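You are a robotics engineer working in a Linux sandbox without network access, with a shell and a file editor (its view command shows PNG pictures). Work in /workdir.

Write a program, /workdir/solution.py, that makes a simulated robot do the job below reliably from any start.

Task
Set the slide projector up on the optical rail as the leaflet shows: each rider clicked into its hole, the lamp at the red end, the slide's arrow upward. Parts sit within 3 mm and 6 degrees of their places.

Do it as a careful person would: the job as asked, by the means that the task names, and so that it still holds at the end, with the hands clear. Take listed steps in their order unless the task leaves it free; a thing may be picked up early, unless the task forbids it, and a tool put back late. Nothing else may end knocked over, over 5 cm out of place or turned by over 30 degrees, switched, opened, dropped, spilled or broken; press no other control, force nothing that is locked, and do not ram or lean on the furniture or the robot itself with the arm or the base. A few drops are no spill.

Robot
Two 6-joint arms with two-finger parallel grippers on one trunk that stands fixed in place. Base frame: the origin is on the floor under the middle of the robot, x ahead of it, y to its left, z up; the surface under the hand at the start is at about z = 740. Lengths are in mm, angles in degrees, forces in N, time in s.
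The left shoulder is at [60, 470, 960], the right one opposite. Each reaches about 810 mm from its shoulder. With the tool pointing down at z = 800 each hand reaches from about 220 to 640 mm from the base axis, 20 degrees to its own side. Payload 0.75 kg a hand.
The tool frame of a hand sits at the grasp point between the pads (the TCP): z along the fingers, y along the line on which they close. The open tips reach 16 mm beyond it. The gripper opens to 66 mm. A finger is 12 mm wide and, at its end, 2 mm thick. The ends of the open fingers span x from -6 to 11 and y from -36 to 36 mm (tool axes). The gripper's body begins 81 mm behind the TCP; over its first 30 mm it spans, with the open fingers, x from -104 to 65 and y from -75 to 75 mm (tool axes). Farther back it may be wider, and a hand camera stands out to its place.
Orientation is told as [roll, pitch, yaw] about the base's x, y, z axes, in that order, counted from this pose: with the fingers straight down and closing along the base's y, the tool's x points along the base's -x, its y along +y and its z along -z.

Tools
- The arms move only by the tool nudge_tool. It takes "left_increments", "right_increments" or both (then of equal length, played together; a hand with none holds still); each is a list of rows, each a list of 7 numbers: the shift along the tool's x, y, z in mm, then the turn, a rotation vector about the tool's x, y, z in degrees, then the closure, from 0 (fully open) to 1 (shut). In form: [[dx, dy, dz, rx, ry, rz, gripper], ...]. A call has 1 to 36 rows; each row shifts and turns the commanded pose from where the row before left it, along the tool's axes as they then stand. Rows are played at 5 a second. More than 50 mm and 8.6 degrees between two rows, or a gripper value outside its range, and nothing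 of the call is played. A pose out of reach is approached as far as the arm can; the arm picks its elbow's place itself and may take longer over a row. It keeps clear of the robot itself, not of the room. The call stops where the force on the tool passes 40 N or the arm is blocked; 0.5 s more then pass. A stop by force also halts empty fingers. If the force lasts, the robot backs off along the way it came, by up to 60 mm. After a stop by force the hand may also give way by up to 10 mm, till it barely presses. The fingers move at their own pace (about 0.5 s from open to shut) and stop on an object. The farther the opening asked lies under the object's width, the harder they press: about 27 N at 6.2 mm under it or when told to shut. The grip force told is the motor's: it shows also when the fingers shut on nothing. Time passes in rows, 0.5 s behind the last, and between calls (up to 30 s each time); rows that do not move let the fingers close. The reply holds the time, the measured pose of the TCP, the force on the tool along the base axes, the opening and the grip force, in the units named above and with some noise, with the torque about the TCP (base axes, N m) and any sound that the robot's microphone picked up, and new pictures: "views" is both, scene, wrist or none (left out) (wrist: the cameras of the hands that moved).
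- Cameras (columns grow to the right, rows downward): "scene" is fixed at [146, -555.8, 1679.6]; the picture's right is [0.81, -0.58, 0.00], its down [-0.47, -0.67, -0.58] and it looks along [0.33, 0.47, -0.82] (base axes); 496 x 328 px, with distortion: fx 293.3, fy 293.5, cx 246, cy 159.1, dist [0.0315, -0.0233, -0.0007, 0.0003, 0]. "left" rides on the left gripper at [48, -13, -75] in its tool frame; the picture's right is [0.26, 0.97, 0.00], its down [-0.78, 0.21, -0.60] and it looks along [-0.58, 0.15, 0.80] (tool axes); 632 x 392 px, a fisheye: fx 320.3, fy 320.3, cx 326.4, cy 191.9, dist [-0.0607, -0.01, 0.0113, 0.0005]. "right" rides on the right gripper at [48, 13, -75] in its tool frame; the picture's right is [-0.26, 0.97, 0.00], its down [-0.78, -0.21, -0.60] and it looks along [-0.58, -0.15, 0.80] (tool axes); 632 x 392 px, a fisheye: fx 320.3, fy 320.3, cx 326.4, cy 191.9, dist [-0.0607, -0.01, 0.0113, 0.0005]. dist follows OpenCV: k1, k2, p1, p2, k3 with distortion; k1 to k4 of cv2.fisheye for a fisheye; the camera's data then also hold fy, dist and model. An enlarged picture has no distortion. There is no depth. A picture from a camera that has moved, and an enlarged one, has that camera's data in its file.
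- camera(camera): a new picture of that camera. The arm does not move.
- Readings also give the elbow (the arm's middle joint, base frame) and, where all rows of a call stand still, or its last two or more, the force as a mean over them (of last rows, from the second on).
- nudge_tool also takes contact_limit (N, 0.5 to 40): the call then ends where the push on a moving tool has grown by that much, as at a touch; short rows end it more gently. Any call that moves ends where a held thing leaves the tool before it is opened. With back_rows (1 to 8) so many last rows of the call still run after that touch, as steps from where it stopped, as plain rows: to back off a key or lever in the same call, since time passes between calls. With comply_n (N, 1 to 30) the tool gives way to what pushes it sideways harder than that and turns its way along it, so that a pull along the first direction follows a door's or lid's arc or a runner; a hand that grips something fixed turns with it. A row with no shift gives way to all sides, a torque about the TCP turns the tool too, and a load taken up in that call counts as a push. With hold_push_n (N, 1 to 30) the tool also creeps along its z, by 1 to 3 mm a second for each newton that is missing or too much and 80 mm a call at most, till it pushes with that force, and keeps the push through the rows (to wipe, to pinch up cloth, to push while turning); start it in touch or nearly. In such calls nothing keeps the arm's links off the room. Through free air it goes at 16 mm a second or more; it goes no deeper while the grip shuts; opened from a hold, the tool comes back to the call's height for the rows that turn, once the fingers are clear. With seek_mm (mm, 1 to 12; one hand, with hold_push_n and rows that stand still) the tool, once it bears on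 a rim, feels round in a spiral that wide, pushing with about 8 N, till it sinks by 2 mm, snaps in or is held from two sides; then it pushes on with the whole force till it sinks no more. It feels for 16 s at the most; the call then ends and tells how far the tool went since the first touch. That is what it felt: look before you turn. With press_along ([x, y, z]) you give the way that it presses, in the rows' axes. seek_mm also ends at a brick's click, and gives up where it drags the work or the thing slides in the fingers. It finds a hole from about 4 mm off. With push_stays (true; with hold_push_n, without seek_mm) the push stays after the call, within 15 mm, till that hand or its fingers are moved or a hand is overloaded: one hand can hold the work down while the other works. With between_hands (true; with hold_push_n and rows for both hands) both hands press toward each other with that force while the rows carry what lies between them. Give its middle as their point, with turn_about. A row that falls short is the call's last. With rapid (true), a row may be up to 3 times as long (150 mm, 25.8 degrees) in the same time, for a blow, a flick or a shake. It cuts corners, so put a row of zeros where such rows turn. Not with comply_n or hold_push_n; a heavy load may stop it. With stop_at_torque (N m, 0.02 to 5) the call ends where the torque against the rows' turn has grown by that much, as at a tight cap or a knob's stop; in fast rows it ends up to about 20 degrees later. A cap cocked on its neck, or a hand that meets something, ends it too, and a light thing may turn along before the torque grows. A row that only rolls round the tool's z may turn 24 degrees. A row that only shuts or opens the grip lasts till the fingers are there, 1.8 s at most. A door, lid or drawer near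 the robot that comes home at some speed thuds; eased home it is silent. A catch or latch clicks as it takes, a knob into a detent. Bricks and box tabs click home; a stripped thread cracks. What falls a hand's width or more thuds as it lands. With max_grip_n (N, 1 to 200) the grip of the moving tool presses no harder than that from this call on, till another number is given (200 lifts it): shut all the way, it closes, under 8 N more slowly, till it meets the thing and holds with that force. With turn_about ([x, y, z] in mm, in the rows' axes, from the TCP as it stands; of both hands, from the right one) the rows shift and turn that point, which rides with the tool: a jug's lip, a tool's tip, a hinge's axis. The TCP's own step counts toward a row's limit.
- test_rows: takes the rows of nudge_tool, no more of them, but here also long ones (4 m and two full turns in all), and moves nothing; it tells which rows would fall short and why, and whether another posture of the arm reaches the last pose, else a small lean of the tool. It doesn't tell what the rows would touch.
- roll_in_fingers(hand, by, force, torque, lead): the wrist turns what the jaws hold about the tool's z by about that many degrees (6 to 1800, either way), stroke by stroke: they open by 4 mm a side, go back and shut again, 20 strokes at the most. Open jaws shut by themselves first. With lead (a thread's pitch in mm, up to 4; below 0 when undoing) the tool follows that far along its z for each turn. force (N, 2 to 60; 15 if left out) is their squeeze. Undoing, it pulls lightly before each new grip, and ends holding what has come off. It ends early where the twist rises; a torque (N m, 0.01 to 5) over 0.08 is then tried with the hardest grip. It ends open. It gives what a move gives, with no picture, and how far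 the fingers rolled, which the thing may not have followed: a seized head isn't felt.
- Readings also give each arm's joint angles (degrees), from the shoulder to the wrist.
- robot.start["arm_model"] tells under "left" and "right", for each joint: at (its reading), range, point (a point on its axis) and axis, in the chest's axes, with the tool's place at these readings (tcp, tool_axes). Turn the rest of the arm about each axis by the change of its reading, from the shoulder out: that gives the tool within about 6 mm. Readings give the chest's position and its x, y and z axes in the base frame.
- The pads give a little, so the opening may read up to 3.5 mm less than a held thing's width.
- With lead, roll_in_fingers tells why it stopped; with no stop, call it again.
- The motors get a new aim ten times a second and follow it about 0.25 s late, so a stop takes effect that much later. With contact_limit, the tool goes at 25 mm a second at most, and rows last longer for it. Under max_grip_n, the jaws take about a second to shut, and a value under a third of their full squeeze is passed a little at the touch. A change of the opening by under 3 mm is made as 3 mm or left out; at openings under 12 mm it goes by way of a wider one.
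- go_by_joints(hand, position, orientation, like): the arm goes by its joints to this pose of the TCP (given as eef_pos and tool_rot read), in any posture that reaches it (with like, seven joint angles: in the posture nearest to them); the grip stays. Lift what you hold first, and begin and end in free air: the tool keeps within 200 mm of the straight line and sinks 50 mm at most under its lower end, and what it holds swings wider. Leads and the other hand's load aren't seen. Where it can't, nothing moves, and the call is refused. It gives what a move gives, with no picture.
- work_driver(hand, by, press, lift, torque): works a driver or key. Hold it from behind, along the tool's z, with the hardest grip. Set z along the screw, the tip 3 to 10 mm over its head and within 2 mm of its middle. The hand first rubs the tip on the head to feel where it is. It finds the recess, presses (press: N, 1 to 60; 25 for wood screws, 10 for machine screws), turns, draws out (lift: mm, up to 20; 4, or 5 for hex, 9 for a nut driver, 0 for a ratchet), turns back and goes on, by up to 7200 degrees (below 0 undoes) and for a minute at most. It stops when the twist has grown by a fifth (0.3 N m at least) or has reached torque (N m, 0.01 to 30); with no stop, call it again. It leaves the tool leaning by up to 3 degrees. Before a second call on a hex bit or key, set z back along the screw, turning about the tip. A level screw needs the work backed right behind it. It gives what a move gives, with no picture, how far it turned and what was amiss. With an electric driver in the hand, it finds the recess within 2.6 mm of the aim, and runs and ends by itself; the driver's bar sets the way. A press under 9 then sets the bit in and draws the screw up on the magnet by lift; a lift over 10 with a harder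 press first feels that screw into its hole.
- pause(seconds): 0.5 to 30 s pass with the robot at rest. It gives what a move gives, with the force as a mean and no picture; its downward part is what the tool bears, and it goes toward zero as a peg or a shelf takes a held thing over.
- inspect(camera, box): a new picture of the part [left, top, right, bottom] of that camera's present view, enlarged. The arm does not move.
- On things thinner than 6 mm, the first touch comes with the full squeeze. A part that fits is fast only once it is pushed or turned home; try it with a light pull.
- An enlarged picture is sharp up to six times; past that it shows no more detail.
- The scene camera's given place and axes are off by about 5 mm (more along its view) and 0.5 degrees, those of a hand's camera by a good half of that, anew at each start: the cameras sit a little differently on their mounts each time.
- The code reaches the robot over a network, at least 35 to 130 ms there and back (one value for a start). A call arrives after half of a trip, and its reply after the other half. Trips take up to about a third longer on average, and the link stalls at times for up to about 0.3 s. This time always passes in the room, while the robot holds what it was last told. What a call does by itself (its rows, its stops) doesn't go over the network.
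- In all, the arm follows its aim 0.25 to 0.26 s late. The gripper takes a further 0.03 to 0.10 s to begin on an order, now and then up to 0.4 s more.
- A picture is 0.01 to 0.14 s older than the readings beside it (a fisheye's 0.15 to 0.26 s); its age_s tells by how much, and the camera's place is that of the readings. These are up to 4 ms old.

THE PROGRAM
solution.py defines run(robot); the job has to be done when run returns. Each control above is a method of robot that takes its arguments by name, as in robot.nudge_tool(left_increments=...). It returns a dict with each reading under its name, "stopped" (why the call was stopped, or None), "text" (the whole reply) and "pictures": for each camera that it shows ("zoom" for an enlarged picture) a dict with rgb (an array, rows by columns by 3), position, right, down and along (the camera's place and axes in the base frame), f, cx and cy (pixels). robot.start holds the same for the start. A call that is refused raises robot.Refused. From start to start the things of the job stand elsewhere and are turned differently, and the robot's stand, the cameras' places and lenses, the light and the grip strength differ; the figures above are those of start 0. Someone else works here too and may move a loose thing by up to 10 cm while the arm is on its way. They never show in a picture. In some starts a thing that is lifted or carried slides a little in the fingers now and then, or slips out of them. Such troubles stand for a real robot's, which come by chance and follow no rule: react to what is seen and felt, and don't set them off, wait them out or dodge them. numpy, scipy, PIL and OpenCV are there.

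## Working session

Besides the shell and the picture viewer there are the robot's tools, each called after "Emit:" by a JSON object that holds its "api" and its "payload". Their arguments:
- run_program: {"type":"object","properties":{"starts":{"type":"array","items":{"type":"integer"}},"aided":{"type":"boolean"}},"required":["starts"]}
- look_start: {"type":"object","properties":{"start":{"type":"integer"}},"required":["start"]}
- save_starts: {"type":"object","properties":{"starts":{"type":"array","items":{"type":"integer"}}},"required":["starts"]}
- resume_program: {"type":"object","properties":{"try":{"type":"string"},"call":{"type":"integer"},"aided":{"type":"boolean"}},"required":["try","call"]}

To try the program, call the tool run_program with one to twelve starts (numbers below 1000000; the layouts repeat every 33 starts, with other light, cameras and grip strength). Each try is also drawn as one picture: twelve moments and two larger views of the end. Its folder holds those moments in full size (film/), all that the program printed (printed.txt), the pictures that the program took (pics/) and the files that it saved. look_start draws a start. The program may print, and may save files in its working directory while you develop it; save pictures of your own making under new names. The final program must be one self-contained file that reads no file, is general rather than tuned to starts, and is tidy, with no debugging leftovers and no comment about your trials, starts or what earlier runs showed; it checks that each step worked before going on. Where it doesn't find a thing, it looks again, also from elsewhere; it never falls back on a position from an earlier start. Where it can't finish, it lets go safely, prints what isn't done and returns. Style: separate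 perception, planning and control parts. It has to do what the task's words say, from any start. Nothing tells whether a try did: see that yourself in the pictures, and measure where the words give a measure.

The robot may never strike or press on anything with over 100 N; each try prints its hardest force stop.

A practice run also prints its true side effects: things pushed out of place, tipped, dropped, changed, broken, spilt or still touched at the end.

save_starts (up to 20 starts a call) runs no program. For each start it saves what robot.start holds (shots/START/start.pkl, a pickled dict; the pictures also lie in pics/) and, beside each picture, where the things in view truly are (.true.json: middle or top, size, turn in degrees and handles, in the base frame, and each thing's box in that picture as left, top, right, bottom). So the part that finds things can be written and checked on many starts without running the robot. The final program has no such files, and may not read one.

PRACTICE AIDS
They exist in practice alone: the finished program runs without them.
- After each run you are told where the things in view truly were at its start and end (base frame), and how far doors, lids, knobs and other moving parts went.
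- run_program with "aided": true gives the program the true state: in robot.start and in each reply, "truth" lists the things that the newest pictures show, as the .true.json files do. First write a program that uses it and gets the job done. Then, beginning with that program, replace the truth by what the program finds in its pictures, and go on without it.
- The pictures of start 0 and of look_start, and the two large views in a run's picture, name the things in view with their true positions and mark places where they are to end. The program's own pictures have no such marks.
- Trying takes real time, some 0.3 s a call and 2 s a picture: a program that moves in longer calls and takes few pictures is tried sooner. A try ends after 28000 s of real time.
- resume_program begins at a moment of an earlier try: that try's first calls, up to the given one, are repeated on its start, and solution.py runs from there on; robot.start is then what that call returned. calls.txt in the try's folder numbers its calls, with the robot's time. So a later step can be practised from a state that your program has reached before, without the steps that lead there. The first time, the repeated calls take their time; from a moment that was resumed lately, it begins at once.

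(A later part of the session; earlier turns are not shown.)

Emit:
{"api": "run_program", "payload": {"starts": [250,251,252,253,254,255,256,257,258,259,260,261]}}

```text
start 250: the program ran to its end; ended at 953 s after 682 calls; force stops 0; side effects: none; picture: runs/034_start250/film.png
truly, at the start (base frame, mm): optical rail middle [413.0, -38.0, 757.0], turned 84.0 degrees; green lamp house middle [439.0, 553.0, 767.0], turned -42.0 degrees; black mount holder middle [553.0, 217.0, 787.0], turned -90.0 degrees; black mount holder middle [553.0, 292.0, 787.0], turned -90.0 degrees; black mount holder middle [553.0, -277.0, 787.0], turned -90.0 degrees; white screen middle [538.0, -432.0, 805.0], turned -90.0 degrees; yellow filter middle [553.0, 372.0, 774.0], turned -90.0 degrees; blue condenser lens middle [363.0, -432.0, 774.0], turned -90.0 degrees; orange arrow slide middle [363.0, -352.0, 774.0], turned -90.0 degrees; red projection lens middle [513.0, -352.0, 774.0], turned -90.0 degrees; grey rider middle [319.0, 175.0, 768.0], turned 103.0 degrees; grey rider middle [389.0, 169.0, 765.0], turned -175.0 degrees; grey rider middle [364.0, 287.0, 768.0], turned 179.0 degrees; grey rider middle [274.0, -285.0, 763.0], turned 85.0 degrees; grey rider middle [472.0, -283.0, 768.0], turned 96.0 degrees; left optics parts board middle [453.0, 292.0, 753.0], turned -90.0 degrees
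truly, at the end (base frame, mm): optical rail middle [403.0, -45.0, 757.0], turned -72.0 degrees; green lamp house middle [360.0, 82.0, 826.0], turned -71.0 degrees; black mount holder middle [397.0, -28.0, 818.0], turned -71.0 degrees; black mount holder middle [381.0, 21.0, 818.0], turned -71.0 degrees; black mount holder middle [417.0, -88.0, 818.0], turned -72.0 degrees; white screen middle [448.0, -181.0, 836.0], turned -72.0 degrees; yellow filter middle [367.0, 63.0, 848.0], turned -71.0 degrees; blue condenser lens middle [381.0, 21.0, 847.0], turned -72.0 degrees; orange arrow slide middle [397.0, -28.0, 847.0], turned -71.0 degrees; red projection lens middle [417.0, -87.0, 847.0], turned -72.0 degrees; grey rider middle [361.0, 82.0, 782.0], turned 109.0 degrees; grey rider middle [398.0, -29.0, 781.0], turned -71.0 degrees; grey rider middle [381.0, 21.0, 781.0], turned 109.0 degrees; grey rider middle [417.0, -88.0, 781.0], turned 109.0 degrees; grey rider middle [448.0, -181.0, 781.0], turned 108.0 degrees; right optics parts board middle [454.0, -352.0, 753.0], turned -90.0 degrees
Trying again: the fingers did not close right on the lamp.
The projector is set up.
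troubles 1 calls 682

start 251: the program ran to its end; ended at 911 s after 675 calls; force stops 0; side effects: none; picture: runs/034_start251/film.png
truly, at the start (base frame, mm): optical rail middle [500.0, 14.0, 757.0], turned -80.0 degrees; green lamp house middle [636.0, 526.0, 767.0], turned 56.0 degrees; black mount holder middle [594.0, 283.0, 787.0], turned -86.0 degrees; black mount holder middle [588.0, 357.0, 787.0], turned -86.0 degrees; black mount holder middle [622.0, -255.0, 787.0], turned -83.0 degrees; white screen middle [625.0, -411.0, 805.0], turned -83.0 degrees; yellow filter middle [582.0, 437.0, 774.0], turned -86.0 degrees; blue condenser lens middle [452.0, -431.0, 774.0], turned -83.0 degrees; orange arrow slide middle [442.0, -352.0, 774.0], turned -83.0 degrees; red projection lens middle [591.0, -334.0, 774.0], turned -83.0 degrees; grey rider middle [353.0, 148.0, 759.0], turned -32.0 degrees; grey rider middle [426.0, 279.0, 768.0], turned -89.0 degrees; grey rider middle [370.0, 326.0, 768.0], turned -86.0 degrees; grey rider middle [407.0, -317.0, 768.0], turned 82.0 degrees; grey rider middle [477.0, -245.0, 768.0], turned 122.0 degrees; left optics parts board middle [489.0, 350.0, 753.0], turned -86.0 degrees
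truly, at the end (base frame, mm): optical rail middle [391.0, -57.0, 757.0], turned -91.0 degrees; green lamp house middle [392.0, 76.0, 826.0], turned -91.0 degrees; black mount holder middle [390.0, -40.0, 818.0], turned -91.0 degrees; black mount holder middle [391.0, 12.0, 818.0], turned -91.0 degrees; black mount holder middle [391.0, -103.0, 819.0], turned -91.0 degrees; white screen middle [636.0, -399.0, 805.0], turned -82.0 degrees; yellow filter middle [391.0, 56.0, 847.0], turned -91.0 degrees; blue condenser lens middle [391.0, 12.0, 847.0], turned -91.0 degrees; orange arrow slide middle [391.0, -40.0, 847.0], turned -91.0 degrees; red projection lens middle [391.0, -103.0, 848.0], turned -91.0 degrees; grey rider middle [391.0, -40.0, 781.0], turned -91.0 degrees; grey rider middle [392.0, 77.0, 781.0], turned -91.0 degrees; grey rider middle [391.0, 12.0, 781.0], turned -91.0 degrees; grey rider middle [390.0, -103.0, 782.0], turned 89.0 degrees; grey rider middle [527.0, -525.0, 762.0], turned -1.0 degrees; left optics parts board middle [492.0, 349.0, 753.0], turned -86.0 degrees
 was blocked (forearm on something outside); the commanded pose is now the measured one.
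Trying again: the right arm fell short of its aim: stopped in row 5 (right hand): the arm was blocked (forearm on something outside); the commanded pose is now the measured one.
Trying again: the right arm fell short of its aim: stopped in row 8 (right hand): the arm was blocked (forearm on something outside); the commanded pose is now the measured one.
Trying again: the right arm fell short of its aim: stopped in row 8 (right hand): the arm was blocked (forearm on something outside); the commanded pose is now the measured one.
Trying again: the right arm fell short of its aim: stopped in row 7 (right hand): the arm was blocked (forearm on something outside); the commanded pose is now the measured one.
Trying again: the right arm fell short of its aim: stopped in row 7 (right hand): the arm was blocked (forearm on something outside); the commanded pose is now the measured one.
Trying again: the right arm fell short of its aim: stopped in row 19 (right hand): the arm was blocked; the commanded pose is now the measured one.
Trying again: the right arm fell short of its aim: stopped in row 5 (right hand): the arm was blocked; the commanded pose is now the measured one.
Trying again: the right arm fell short of its aim: stopped in row 5 (right hand): the arm was blocked (forearm on something outside); the commanded pose is now the measured one.
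Trying again: the right arm fell short of its aim: stopped in row 6 (right hand): the arm was blocked; the commanded pose is now the measured one.
Trying again: the right arm fell short of its aim: stopped in row 6 (right hand): the arm was blocked (forearm on something outside); the commanded pose is now the measured one.
"solution.py", line 1745, in travel
    self.play(self.rows_through(aims, pace), rest)
    ~~~~~~~~~^^^^^^^^^^^^^^^^^^^^^^^^^^^^^^^^^^^^^
  File "solution.py", line 1720, in play
    reply = self.link.call("nudge_tool", **{f"{self.name}_increments": rows[first:first + 36]})
  File "solution.py", line 2529, in w
    if after: after(r, *a, **k)
              ~~~~~^^^^^^^^^^^^
  File "solution.py", line 2538, in _call
    if _tm.time() - _S['t0'] > 4000 or link.readings['time_s'] > 2000 or _S.get('troubles', 0) > 14: raise SystemExit('WATCHDOG')
                                                                                                     ^^^^^^^^^^^^^^^^^^^^^^^^^^^^
SystemExit: WATCHDOG

troubles 15 calls 675

start 252: the program ran to its end; ended at 1087 s after 801 calls; force stops 0; side effects: none; picture: runs/034_start252/film.png
truly, at the start (base frame, mm): optical rail middle [525.0, 11.0, 757.0], turned 13.0 degrees; green lamp house middle [573.0, 249.0, 776.0], turned -68.0 degrees; black mount holder middle [643.0, 294.0, 787.0], turned -90.0 degrees; black mount holder middle [642.0, 369.0, 787.0], turned -90.0 degrees; black mount holder middle [695.0, -271.0, 787.0], turned -93.0 degrees; white screen middle [671.0, -424.0, 805.0], turned -93.0 degrees; yellow filter middle [642.0, 449.0, 774.0], turned -90.0 degrees; blue condenser lens middle [496.0, -414.0, 774.0], turned -93.0 degrees; orange arrow slide middle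 [501.0, -334.0, 774.0], turned -93.0 degrees; red projection lens middle [650.0, -343.0, 774.0], turned -93.0 degrees; grey rider middle [431.0, 222.0, 764.0], turned -125.0 degrees; grey rider middle [469.0, 330.0, 768.0], turned -109.0 degrees; grey rider middle [383.0, 388.0, 765.0], turned 93.0 degrees; grey rider middle [429.0, -146.0, 759.0], turned -127.0 degrees; grey rider middle [565.0, -231.0, 768.0], turned -23.0 degrees; left optics parts board middle [542.0, 369.0, 753.0], turned -90.0 degrees
truly, at the end (base frame, mm): optical rail middle [422.0, -42.0, 757.0], turned -90.0 degrees; green lamp house middle [421.0, 92.0, 827.0], turned -90.0 degrees; black mount holder middle [422.0, -25.0, 818.0], turned -90.0 degrees; black mount holder middle [422.0, 28.0, 818.0], turned -90.0 degrees; black mount holder middle [422.0, -87.0, 818.0], turned -90.0 degrees; white screen middle [422.0, -185.0, 836.0], turned -90.0 degrees; yellow filter middle [420.0, 73.0, 848.0], turned -91.0 degrees; blue condenser lens middle [422.0, 28.0, 847.0], turned -90.0 degrees; orange arrow slide middle [422.0, -24.0, 847.0], turned -90.0 degrees; red projection lens middle [422.0, -88.0, 847.0], turned -90.0 degrees; grey rider middle [422.0, 28.0, 781.0], turned -90.0 degrees; grey rider middle [422.0, 93.0, 782.0], turned -90.0 degrees; grey rider middle [422.0, -24.0, 781.0], turned -91.0 degrees; grey rider middle [422.0, -87.0, 781.0], turned -90.0 degrees; grey rider middle [422.0, -185.0, 781.0], turned -90.0 degrees; left optics parts board middle [546.0, 368.0, 753.0], turned -90.0 degrees
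Trying again: the left arm fell short of its aim: stopped in row 7 (left hand): the held thing left the tool; the commanded pose is now the measured one.
The projector is set up.
troubles 1 calls 801

start 253: the program ran to its end; ended at 841 s after 631 calls; force stops 0; side effects: none; picture: runs/034_start253/film.png
truly, at the start (base frame, mm): optical rail middle [455.0, -20.0, 757.0], turned -95.0 degrees; green lamp house middle [632.0, 567.0, 767.0], turned 77.0 degrees; black mount holder middle [553.0, 217.0, 787.0], turned -90.0 degrees; black mount holder middle [553.0, 292.0, 787.0], turned -90.0 degrees; black mount holder middle [570.0, -311.0, 787.0], turned -89.0 degrees; white screen middle [557.0, -466.0, 805.0], turned -89.0 degrees; yellow filter middle [553.0, 372.0, 774.0], turned -90.0 degrees; blue condenser lens middle [382.0, -468.0, 774.0], turned -89.0 degrees; orange arrow slide middle [381.0, -388.0, 774.0], turned -89.0 degrees; red projection lens middle [531.0, -386.0, 774.0], turned -89.0 degrees; grey rider middle [322.0, 158.0, 763.0], turned -157.0 degrees; grey rider middle [443.0, 211.0, 768.0], turned -14.0 degrees; grey rider middle [379.0, 257.0, 768.0], turned 79.0 degrees; grey rider middle [327.0, -319.0, 768.0], turned 128.0 degrees; grey rider middle [454.0, -264.0, 765.0], turned 163.0 degrees; left optics parts board middle [453.0, 292.0, 753.0], turned -90.0 degrees
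truly, at the end (base frame, mm): optical rail middle [351.0, -98.0, 757.0], turned -89.0 degrees; green lamp house middle [351.0, 36.0, 826.0], turned -89.0 degrees; black mount holder middle [351.0, -80.0, 818.0], turned -90.0 degrees; black mount holder middle [351.0, -28.0, 818.0], turned -90.0 degrees; black mount holder middle [352.0, -142.0, 818.0], turned -90.0 degrees; white screen middle [353.0, -241.0, 836.0], turned -89.0 degrees; yellow filter middle [352.0, 17.0, 848.0], turned -89.0 degrees; blue condenser lens middle [352.0, -28.0, 847.0], turned -90.0 degrees; orange arrow slide middle [350.0, -81.0, 847.0], turned -90.0 degrees; red projection lens middle [353.0, -141.0, 847.0], turned -90.0 degrees; grey rider middle [351.0, -80.0, 781.0], turned -90.0 degrees; grey rider middle [351.0, -28.0, 781.0], turned -89.0 degrees; grey rider middle [350.0, 37.0, 781.0], turned 91.0 degrees; grey rider middle [352.0, -143.0, 781.0], turned 92.0 degrees; grey rider middle [353.0, -241.0, 781.0], turned 91.0 degrees; right optics parts board middle [473.0, -387.0, 753.0], turned -89.0 degrees
The projector is set up.
troubles 0 calls 631

start 254: the program ran to its end; ended at 1184 s after 875 calls; force stops 0; side effects: none; picture: runs/034_start254/film.png
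truly, at the start (base frame, mm): optical rail middle [539.0, 40.0, 757.0], turned -132.0 degrees; green lamp house middle [768.0, 321.0, 767.0], turned -161.0 degrees; black mount holder middle [640.0, 274.0, 787.0], turned -93.0 degrees; black mount holder middle [645.0, 349.0, 787.0], turned -93.0 degrees; black mount holder middle [653.0, -227.0, 787.0], turned -90.0 degrees; white screen middle [638.0, -382.0, 805.0], turned -90.0 degrees; yellow filter middle [650.0, 428.0, 774.0], turned -93.0 degrees; blue condenser lens middle [463.0, -382.0, 774.0], turned -90.0 degrees; orange arrow slide middle [463.0, -302.0, 774.0], turned -90.0 degrees; red projection lens middle [613.0, -302.0, 774.0], turned -90.0 degrees; grey rider middle [364.0, 346.0, 759.0], turned -6.0 degrees; grey rider middle [475.0, 278.0, 768.0], turned 61.0 degrees; grey rider middle [390.0, 439.0, 765.0], turned 112.0 degrees; grey rider middle [435.0, -156.0, 763.0], turned -108.0 degrees; grey rider middle [565.0, -219.0, 768.0], turned 39.0 degrees; left optics parts board middle [545.0, 355.0, 753.0], turned -93.0 degrees
truly, at the end (base frame, mm): optical rail middle [419.0, -24.0, 757.0], turned -94.0 degrees; green lamp house middle [427.0, 110.0, 826.0], turned -94.0 degrees; black mount holder middle [423.0, 45.0, 818.0], turned -94.0 degrees; black mount holder middle [420.0, -6.0, 818.0], turned 87.0 degrees; black mount holder middle [417.0, -69.0, 818.0], turned -94.0 degrees; white screen middle [410.0, -167.0, 836.0], turned -93.0 degrees; yellow filter middle [426.0, 90.0, 847.0], turned -94.0 degrees; blue condenser lens middle [424.0, 45.0, 847.0], turned -94.0 degrees; orange arrow slide middle [421.0, -6.0, 847.0], turned -93.0 degrees; red projection lens middle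 [418.0, -69.0, 847.0], turned -94.0 degrees; grey rider middle [423.0, 46.0, 781.0], turned -94.0 degrees; grey rider middle [427.0, 111.0, 781.0], turned 86.0 degrees; grey rider middle [420.0, -6.0, 781.0], turned -93.0 degrees; grey rider middle [416.0, -69.0, 781.0], turned 86.0 degrees; grey rider middle [410.0, -167.0, 781.0], turned 85.0 degrees; left optics parts board middle [544.0, 355.0, 753.0], turned -94.0 degrees
The projector is set up.
troubles 0 calls 875

start 255: the program ran to its end; ended at 813 s after 625 calls; force stops 0; side effects: none; picture: runs/034_start255/film.png
truly, at the start (base frame, mm): optical rail middle [537.0, 11.0, 757.0], turned -84.0 degrees; green lamp house middle [427.0, 460.0, 795.0], turned -111.0 degrees; black mount holder middle [591.0, 282.0, 787.0], turned -92.0 degrees; black mount holder middle [593.0, 357.0, 787.0], turned -92.0 degrees; black mount holder middle [603.0, -227.0, 787.0], turned -90.0 degrees; white screen middle [588.0, -382.0, 805.0], turned -90.0 degrees; yellow filter middle [596.0, 437.0, 774.0], turned -92.0 degrees; blue condenser lens middle [413.0, -382.0, 774.0], turned -90.0 degrees; orange arrow slide middle [413.0, -302.0, 774.0], turned -90.0 degrees; red projection lens middle [563.0, -302.0, 774.0], turned -90.0 degrees; grey rider middle [387.0, 186.0, 759.0], turned -180.0 degrees; grey rider middle [484.0, 289.0, 768.0], turned -93.0 degrees; grey rider middle [311.0, 349.0, 759.0], turned 2.0 degrees; grey rider middle [323.0, -241.0, 763.0], turned 45.0 degrees; grey rider middle [445.0, -251.0, 768.0], turned 91.0 degrees; left optics parts board middle [493.0, 360.0, 753.0], turned -92.0 degrees
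truly, at the end (base frame, mm): optical rail middle [394.0, -5.0, 757.0], turned -90.0 degrees; green lamp house middle [394.0, 129.0, 826.0], turned -91.0 degrees; black mount holder middle [393.0, 65.0, 819.0], turned -91.0 degrees; black mount holder middle [394.0, 14.0, 818.0], turned -90.0 degrees; black mount holder middle [394.0, -50.0, 818.0], turned -90.0 degrees; white screen middle [394.0, -148.0, 836.0], turned -89.0 degrees; yellow filter middle [394.0, 109.0, 847.0], turned -91.0 degrees; blue condenser lens middle [393.0, 66.0, 848.0], turned -91.0 degrees; orange arrow slide middle [393.0, 14.0, 847.0], turned -90.0 degrees; red projection lens middle [393.0, -51.0, 847.0], turned -90.0 degrees; grey rider middle [394.0, 13.0, 781.0], turned 90.0 degrees; grey rider middle [394.0, 130.0, 781.0], turned -90.0 degrees; grey rider middle [394.0, 65.0, 782.0], turned 89.0 degrees; grey rider middle [394.0, -50.0, 781.0], turned 90.0 degrees; grey rider middle [394.0, -148.0, 781.0], turned 90.0 degrees; left optics parts board middle [495.0, 360.0, 753.0], turned -92.0 degrees
The projector is set up.
troubles 0 calls 625

start 256: the program ran to its end; ended at 900 s after 674 calls; force stops 0; side effects: none; picture: runs/034_start256/film.png
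truly, at the start (base frame, mm): optical rail middle [471.0, 64.0, 757.0], turned 160.0 degrees; green lamp house middle [360.0, 487.0, 770.0], turned 88.0 degrees; black mount holder middle [590.0, 253.0, 787.0], turned -92.0 degrees; black mount holder middle [592.0, 328.0, 787.0], turned -92.0 degrees; black mount holder middle [603.0, -227.0, 787.0], turned -90.0 degrees; white screen middle [588.0, -382.0, 805.0], turned -90.0 degrees; yellow filter middle [595.0, 407.0, 774.0], turned -92.0 degrees; blue condenser lens middle [413.0, -382.0, 774.0], turned -90.0 degrees; orange arrow slide middle [413.0, -302.0, 774.0], turned -90.0 degrees; red projection lens middle [563.0, -302.0, 774.0], turned -90.0 degrees; grey rider middle [389.0, 228.0, 768.0], turned 56.0 degrees; grey rider middle [510.0, 270.0, 768.0], turned 141.0 degrees; grey rider middle [329.0, 393.0, 763.0], turned -108.0 degrees; grey rider middle [369.0, -147.0, 759.0], turned 65.0 degrees; grey rider middle [480.0, -231.0, 768.0], turned 19.0 degrees; left optics parts board middle [493.0, 331.0, 753.0], turned -92.0 degrees
truly, at the end (base frame, mm): optical rail middle [382.0, -27.0, 757.0], turned -92.0 degrees; green lamp house middle [387.0, 107.0, 826.0], turned -93.0 degrees; black mount holder middle [383.0, -9.0, 818.0], turned -93.0 degrees; black mount holder middle [386.0, 42.0, 818.0], turned -93.0 degrees; black mount holder middle [381.0, -72.0, 818.0], turned -92.0 degrees; white screen middle [376.0, -170.0, 836.0], turned -91.0 degrees; yellow filter middle [386.0, 87.0, 848.0], turned -93.0 degrees; blue condenser lens middle [385.0, 43.0, 847.0], turned -93.0 degrees; orange arrow slide middle [383.0, -9.0, 847.0], turned -93.0 degrees; red projection lens middle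 [380.0, -73.0, 847.0], turned -92.0 degrees; grey rider middle [388.0, 107.0, 781.0], turned 89.0 degrees; grey rider middle [385.0, 42.0, 781.0], turned 87.0 degrees; grey rider middle [383.0, -10.0, 782.0], turned -93.0 degrees; grey rider middle [380.0, -73.0, 781.0], turned 88.0 degrees; grey rider middle [376.0, -171.0, 781.0], turned 89.0 degrees; left optics parts board middle [497.0, 330.0, 753.0], turned -93.0 degrees
The projector is set up.
troubles 0 calls 674

start 257: the program ran to its end; ended at 878 s after 658 calls; force stops 0; side effects: none; picture: runs/034_start257/film.png
truly, at the start (base frame, mm): optical rail middle [487.0, 4.0, 757.0], turned 51.0 degrees; green lamp house middle [475.0, 458.0, 776.0], turned 81.0 degrees; black mount holder middle [583.0, 247.0, 787.0], turned -93.0 degrees; black mount holder middle [587.0, 322.0, 787.0], turned -93.0 degrees; black mount holder middle [603.0, -227.0, 787.0], turned -90.0 degrees; white screen middle [588.0, -382.0, 805.0], turned -90.0 degrees; yellow filter middle [591.0, 402.0, 774.0], turned -93.0 degrees; blue condenser lens middle [413.0, -382.0, 774.0], turned -90.0 degrees; orange arrow slide middle [413.0, -302.0, 774.0], turned -90.0 degrees; red projection lens middle [563.0, -302.0, 774.0], turned -90.0 degrees; grey rider middle [377.0, 216.0, 768.0], turned -43.0 degrees; grey rider middle [446.0, 214.0, 768.0], turned -123.0 degrees; grey rider middle [374.0, 401.0, 768.0], turned -94.0 degrees; grey rider middle [363.0, -251.0, 768.0], turned 100.0 degrees; grey rider middle [432.0, -200.0, 768.0], turned 93.0 degrees; left optics parts board middle [487.0, 327.0, 753.0], turned -93.0 degrees
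truly, at the end (base frame, mm): optical rail middle [389.0, -10.0, 757.0], turned -89.0 degrees; green lamp house middle [386.0, 124.0, 826.0], turned -90.0 degrees; black mount holder middle [389.0, 8.0, 818.0], turned -89.0 degrees; black mount holder middle [387.0, 60.0, 818.0], turned -89.0 degrees; black mount holder middle [390.0, -55.0, 818.0], turned -89.0 degrees; white screen middle [392.0, -153.0, 836.0], turned -88.0 degrees; yellow filter middle [386.0, 104.0, 847.0], turned -90.0 degrees; blue condenser lens middle [387.0, 60.0, 847.0], turned -88.0 degrees; orange arrow slide middle [389.0, 8.0, 847.0], turned -89.0 degrees; red projection lens middle [390.0, -55.0, 847.0], turned -89.0 degrees; grey rider middle [387.0, 60.0, 781.0], turned -89.0 degrees; grey rider middle [386.0, 125.0, 781.0], turned -88.0 degrees; grey rider middle [388.0, 8.0, 781.0], turned -89.0 degrees; grey rider middle [392.0, -153.0, 781.0], turned 92.0 degrees; grey rider middle [390.0, -55.0, 781.0], turned 91.0 degrees; left optics parts board middle [488.0, 326.0, 753.0], turned -93.0 degrees
The projector is set up.
troubles 0 calls 658

start 258: the program ran to its end; ended at 773 s after 605 calls; force stops 0; side effects: none; picture: runs/034_start258/film.png
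truly, at the start (base frame, mm): optical rail middle [472.0, 7.0, 757.0], turned -92.0 degrees; green lamp house middle [577.0, 510.0, 769.0], turned 42.0 degrees; black mount holder middle [603.0, 267.0, 787.0], turned -90.0 degrees; black mount holder middle [603.0, 342.0, 787.0], turned -90.0 degrees; black mount holder middle [594.0, -272.0, 787.0], turned -91.0 degrees; white screen middle [577.0, -427.0, 805.0], turned -91.0 degrees; yellow filter middle [603.0, 422.0, 774.0], turned -90.0 degrees; blue condenser lens middle [402.0, -425.0, 774.0], turned -91.0 degrees; orange arrow slide middle [403.0, -345.0, 774.0], turned -91.0 degrees; red projection lens middle [553.0, -347.0, 774.0], turned -91.0 degrees; grey rider middle [364.0, 212.0, 763.0], turned 35.0 degrees; grey rider middle [506.0, 263.0, 768.0], turned 127.0 degrees; grey rider middle [430.0, 283.0, 768.0], turned -52.0 degrees; grey rider middle [327.0, -232.0, 763.0], turned 74.0 degrees; grey rider middle [443.0, -272.0, 768.0], turned -179.0 degrees; left optics parts board middle [503.0, 342.0, 753.0], turned -90.0 degrees
truly, at the end (base frame, mm): optical rail middle [390.0, -53.0, 757.0], turned -90.0 degrees; green lamp house middle [389.0, 81.0, 826.0], turned -89.0 degrees; black mount holder middle [389.0, 17.0, 818.0], turned -90.0 degrees; black mount holder middle [390.0, -35.0, 818.0], turned -89.0 degrees; black mount holder middle [390.0, -98.0, 818.0], turned -89.0 degrees; white screen middle [391.0, -196.0, 836.0], turned -90.0 degrees; yellow filter middle [389.0, 61.0, 847.0], turned -90.0 degrees; blue condenser lens middle [390.0, 17.0, 847.0], turned -90.0 degrees; orange arrow slide middle [390.0, -36.0, 847.0], turned -89.0 degrees; red projection lens middle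 [390.0, -98.0, 847.0], turned -89.0 degrees; grey rider middle [390.0, -35.0, 781.0], turned 91.0 degrees; grey rider middle [389.0, 17.0, 781.0], turned 91.0 degrees; grey rider middle [389.0, 82.0, 781.0], turned -89.0 degrees; grey rider middle [390.0, -98.0, 781.0], turned 91.0 degrees; grey rider middle [391.0, -196.0, 781.0], turned -90.0 degrees; right optics parts board middle [495.0, -346.0, 753.0], turned -91.0 degrees
The projector is set up.
troubles 0 calls 605

start 259: the program ran to its end; ended at 824 s after 629 calls; force stops 0; side effects: none; picture: runs/034_start259/film.png
truly, at the start (base frame, mm): optical rail middle [470.0, -30.0, 757.0], turned -96.0 degrees; green lamp house middle [476.0, 545.0, 767.0], turned 113.0 degrees; black mount holder middle [525.0, 209.0, 787.0], turned -91.0 degrees; black mount holder middle [526.0, 284.0, 787.0], turned -91.0 degrees; black mount holder middle [549.0, -284.0, 787.0], turned -93.0 degrees; white screen middle [526.0, -438.0, 805.0], turned -93.0 degrees; yellow filter middle [527.0, 364.0, 774.0], turned -91.0 degrees; blue condenser lens middle [351.0, -429.0, 774.0], turned -93.0 degrees; orange arrow slide middle [355.0, -349.0, 774.0], turned -93.0 degrees; red projection lens middle [505.0, -357.0, 774.0], turned -93.0 degrees; grey rider middle [328.0, 219.0, 768.0], turned -71.0 degrees; grey rider middle [450.0, 182.0, 768.0], turned 82.0 degrees; grey rider middle [316.0, 285.0, 768.0], turned 157.0 degrees; grey rider middle [280.0, -262.0, 763.0], turned 126.0 degrees; grey rider middle [393.0, -262.0, 768.0], turned 5.0 degrees; left optics parts board middle [426.0, 285.0, 753.0], turned -91.0 degrees
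truly, at the end (base frame, mm): optical rail middle [358.0, -72.0, 757.0], turned -91.0 degrees; green lamp house middle [361.0, 62.0, 826.0], turned -92.0 degrees; black mount holder middle [358.0, -54.0, 818.0], turned -92.0 degrees; black mount holder middle [359.0, -2.0, 818.0], turned -93.0 degrees; black mount holder middle [357.0, -116.0, 818.0], turned -93.0 degrees; white screen middle [355.0, -215.0, 836.0], turned -91.0 degrees; yellow filter middle [361.0, 42.0, 847.0], turned -92.0 degrees; blue condenser lens middle [359.0, -3.0, 847.0], turned -93.0 degrees; orange arrow slide middle [358.0, -54.0, 847.0], turned -92.0 degrees; red projection lens middle [357.0, -116.0, 847.0], turned -93.0 degrees; grey rider middle [358.0, -54.0, 781.0], turned -91.0 degrees; grey rider middle [361.0, 63.0, 781.0], turned 89.0 degrees; grey rider middle [359.0, -2.0, 781.0], turned 89.0 degrees; grey rider middle [355.0, -215.0, 781.0], turned 89.0 degrees; grey rider middle [357.0, -117.0, 781.0], turned 88.0 degrees; right optics parts board middle [445.0, -352.0, 753.0], turned -94.0 degrees
The projector is set up.
troubles 0 calls 629

start 260: the program ran to its end; ended at 928 s after 698 calls; force stops 0; side effects: none; picture: runs/034_start260/film.png
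truly, at the start (base frame, mm): optical rail middle [474.0, -94.0, 757.0], turned 173.0 degrees; green lamp house middle [467.0, 287.0, 776.0], turned 79.0 degrees; black mount holder middle [592.0, 146.0, 787.0], turned -93.0 degrees; black mount holder middle [596.0, 221.0, 787.0], turned -93.0 degrees; black mount holder middle [603.0, -327.0, 787.0], turned -90.0 degrees; white screen middle [588.0, -482.0, 805.0], turned -90.0 degrees; yellow filter middle [600.0, 301.0, 774.0], turned -93.0 degrees; blue condenser lens middle [413.0, -482.0, 774.0], turned -90.0 degrees; orange arrow slide middle [413.0, -402.0, 774.0], turned -90.0 degrees; grey rider middle [388.0, 92.0, 763.0], turned 29.0 degrees; grey rider middle [498.0, 51.0, 759.0], turned -129.0 degrees; grey rider middle [350.0, 184.0, 768.0], turned 152.0 degrees; grey rider middle [318.0, -357.0, 759.0], turned 91.0 degrees; grey rider middle [496.0, -288.0, 768.0], turned -143.0 degrees; left optics parts board middle [496.0, 226.0, 753.0], turned -93.0 degrees; right optics parts board middle [503.0, -402.0, 753.0], turned -90.0 degrees
truly, at the end (base frame, mm): optical rail middle [387.0, -103.0, 757.0], turned -91.0 degrees; green lamp house middle [389.0, 30.0, 826.0], turned -91.0 degrees; black mount holder middle [387.0, -86.0, 818.0], turned -91.0 degrees; black mount holder middle [388.0, -34.0, 818.0], turned -91.0 degrees; black mount holder middle [386.0, -149.0, 818.0], turned -90.0 degrees; white screen middle [385.0, -247.0, 836.0], turned -91.0 degrees; yellow filter middle [388.0, 11.0, 847.0], turned -91.0 degrees; blue condenser lens middle [388.0, -34.0, 847.0], turned -91.0 degrees; orange arrow slide middle [387.0, -85.0, 847.0], turned -91.0 degrees; red projection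 lens middle [386.0, -148.0, 847.0], turned -90.0 degrees; grey rider middle [388.0, -34.0, 781.0], turned -91.0 degrees; grey rider middle [389.0, 31.0, 781.0], turned -91.0 degrees; grey rider middle [387.0, -86.0, 781.0], turned -91.0 degrees; grey rider middle [385.0, -247.0, 781.0], turned 89.0 degrees; grey rider middle [386.0, -149.0, 781.0], turned -90.0 degrees; right optics parts board middle [507.0, -401.0, 753.0], turned -90.0 degrees
Trying again: the rail is not where it was.
The projector is set up.
troubles 1 calls 698

start 261: the program ran to its end; ended at 1034 s after 732 calls; force stops 0; side effects: none; picture: runs/034_start261/film.png
truly, at the start (base frame, mm): optical rail middle [428.0, 67.0, 757.0], turned 1.0 degrees; green lamp house middle [544.0, 643.0, 767.0], turned -121.0 degrees; black mount holder middle [548.0, 256.0, 787.0], turned -88.0 degrees; black mount holder middle [546.0, 331.0, 787.0], turned -88.0 degrees; black mount holder middle [585.0, -263.0, 787.0], turned -92.0 degrees; white screen middle [565.0, -417.0, 805.0], turned -92.0 degrees; yellow filter middle [542.0, 411.0, 774.0], turned -88.0 degrees; blue condenser lens middle [391.0, -412.0, 774.0], turned -92.0 degrees; orange arrow slide middle [393.0, -332.0, 774.0], turned -92.0 degrees; red projection lens middle [543.0, -337.0, 774.0], turned -92.0 degrees; grey rider middle [347.0, 173.0, 763.0], turned -121.0 degrees; grey rider middle [469.0, 175.0, 759.0], turned 158.0 degrees; grey rider middle [326.0, 307.0, 768.0], turned -88.0 degrees; grey rider middle [333.0, -134.0, 759.0], turned -34.0 degrees; grey rider middle [506.0, -278.0, 768.0], turned -3.0 degrees; left optics parts board middle [446.0, 327.0, 753.0], turned -88.0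 degrees
truly, at the end (base frame, mm): optical rail middle [354.0, -50.0, 757.0], turned -89.0 degrees; green lamp house middle [352.0, 84.0, 826.0], turned -89.0 degrees; black mount holder middle [354.0, -32.0, 818.0], turned -89.0 degrees; black mount holder middle [353.0, 20.0, 818.0], turned -89.0 degrees; black mount holder middle [354.0, -95.0, 818.0], turned -89.0 degrees; white screen middle [566.0, -417.0, 805.0], turned -92.0 degrees; yellow filter middle [352.0, 64.0, 847.0], turned -89.0 degrees; blue condenser lens middle [353.0, 21.0, 847.0], turned -89.0 degrees; orange arrow slide middle [353.0, -32.0, 847.0], turned -89.0 degrees; red projection lens middle [354.0, -95.0, 847.0], turned -89.0 degrees; grey rider middle [353.0, 20.0, 781.0], turned -88.0 degrees; grey rider middle [354.0, -32.0, 781.0], turned 91.0 degrees; grey rider middle [351.0, 85.0, 781.0], turned -89.0 degrees; grey rider middle [355.0, -95.0, 781.0], turned -89.0 degrees; grey rider middle [540.0, -294.0, 765.0], turned -176.0 degrees; left optics parts board middle [447.0, 326.0, 753.0], turned -88.0 degrees
Trying again: the right arm fell short of its aim: stopped in row 5 (right hand): the held thing left the tool; the commanded pose is now the measured one.
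Not done: rider at station 5, screen at station 5
troubles 1 calls 732
```

```bash
cd /workdir; grep -n -i "trouble\|Trying" runs/034_start251/dbg.txt | cut -c1-220 | head -30; wc -l runs/034_start251/dbg.txt; echo; grep -n -i "trouble\|Trying" runs/034_start261/dbg.txt | cut -c1-220; wc -l runs/034_start261/dbg.txt
```

```text
311:[ 235  324s r 379] TROUBLE the right arm fell short of its aim: stopped in row 2 (right hand): the held thing left the tool; the commanded pose is now the measured one
341:[ 258  352s r 400] TROUBLE the right arm fell short of its aim: stopped in row 6 (right hand): the held thing left the tool; the commanded pose is now the measured one
432:[ 324  438s r 486] TROUBLE the right arm fell short of its aim: stopped in row 5 (right hand): the arm was blocked; the commanded pose is now the measured one
435:[ 326  440s r 488] TROUBLE the right arm fell short of its aim: stopped in row 5 (right hand): the arm was blocked (forearm on something outside); the commanded pose is now the measured one
438:[ 328  443s r 490] TROUBLE the right arm fell short of its aim: stopped in row 5 (right hand): the arm was blocked (forearm on something outside); the commanded pose is now the measured one
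441:[ 330  445s r 492] TROUBLE the right arm fell short of its aim: stopped in row 5 (right hand): the arm was blocked (forearm on something outside); the commanded pose is now the measured one
444:[ 332  448s r 494] TROUBLE the right arm fell short of its aim: stopped in row 8 (right hand): the arm was blocked (forearm on something outside); the commanded pose is now the measured one
447:[ 334  451s r 496] TROUBLE the right arm fell short of its aim: stopped in row 8 (right hand): the arm was blocked (forearm on something outside); the commanded pose is now the measured one
450:[ 336  454s r 498] TROUBLE the right arm fell short of its aim: stopped in row 7 (right hand): the arm was blocked (forearm on something outside); the commanded pose is now the measured one
453:[ 338  457s r 500] TROUBLE the right arm fell short of its aim: stopped in row 7 (right hand): the arm was blocked (forearm on something outside); the commanded pose is now the measured one
990:[ 665  887s r1011] TROUBLE the right arm fell short of its aim: stopped in row 19 (right hand): the arm was blocked; the commanded pose is now the measured one
993:[ 667  891s r1015] TROUBLE the right arm fell short of its aim: stopped in row 5 (right hand): the arm was blocked; the commanded pose is now the measured one
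996:[ 669  894s r1019] TROUBLE the right arm fell short of its aim: stopped in row 5 (right hand): the arm was blocked (forearm on something outside); the commanded pose is now the measured one
999:[ 671  898s r1022] TROUBLE the right arm fell short of its aim: stopped in row 6 (right hand): the arm was blocked; the commanded pose is now the measured one
1002:[ 673  902s r1026] TROUBLE the right arm fell short of its aim: stopped in row 6 (right hand): the arm was blocked (forearm on something outside); the commanded pose is now the measured one
1049:    if _tm.time() - _S['t0'] > 4000 or link.readings['time_s'] > 2000 or _S.get('troubles', 0) > 14: raise SystemExit('WATCHDOG')
1082:    if _tm.time() - _S['t0'] > 4000 or link.readings['time_s'] > 2000 or _S.get('troubles', 0) > 14: raise SystemExit('WATCHDOG')
1085 runs/034_start251/dbg.txt

467:[ 353  478s r 521] TROUBLE the right arm fell short of its aim: stopped in row 5 (right hand): the held thing left the tool; the commanded pose is now the measured one
1157 runs/034_start261/dbg.txt
```

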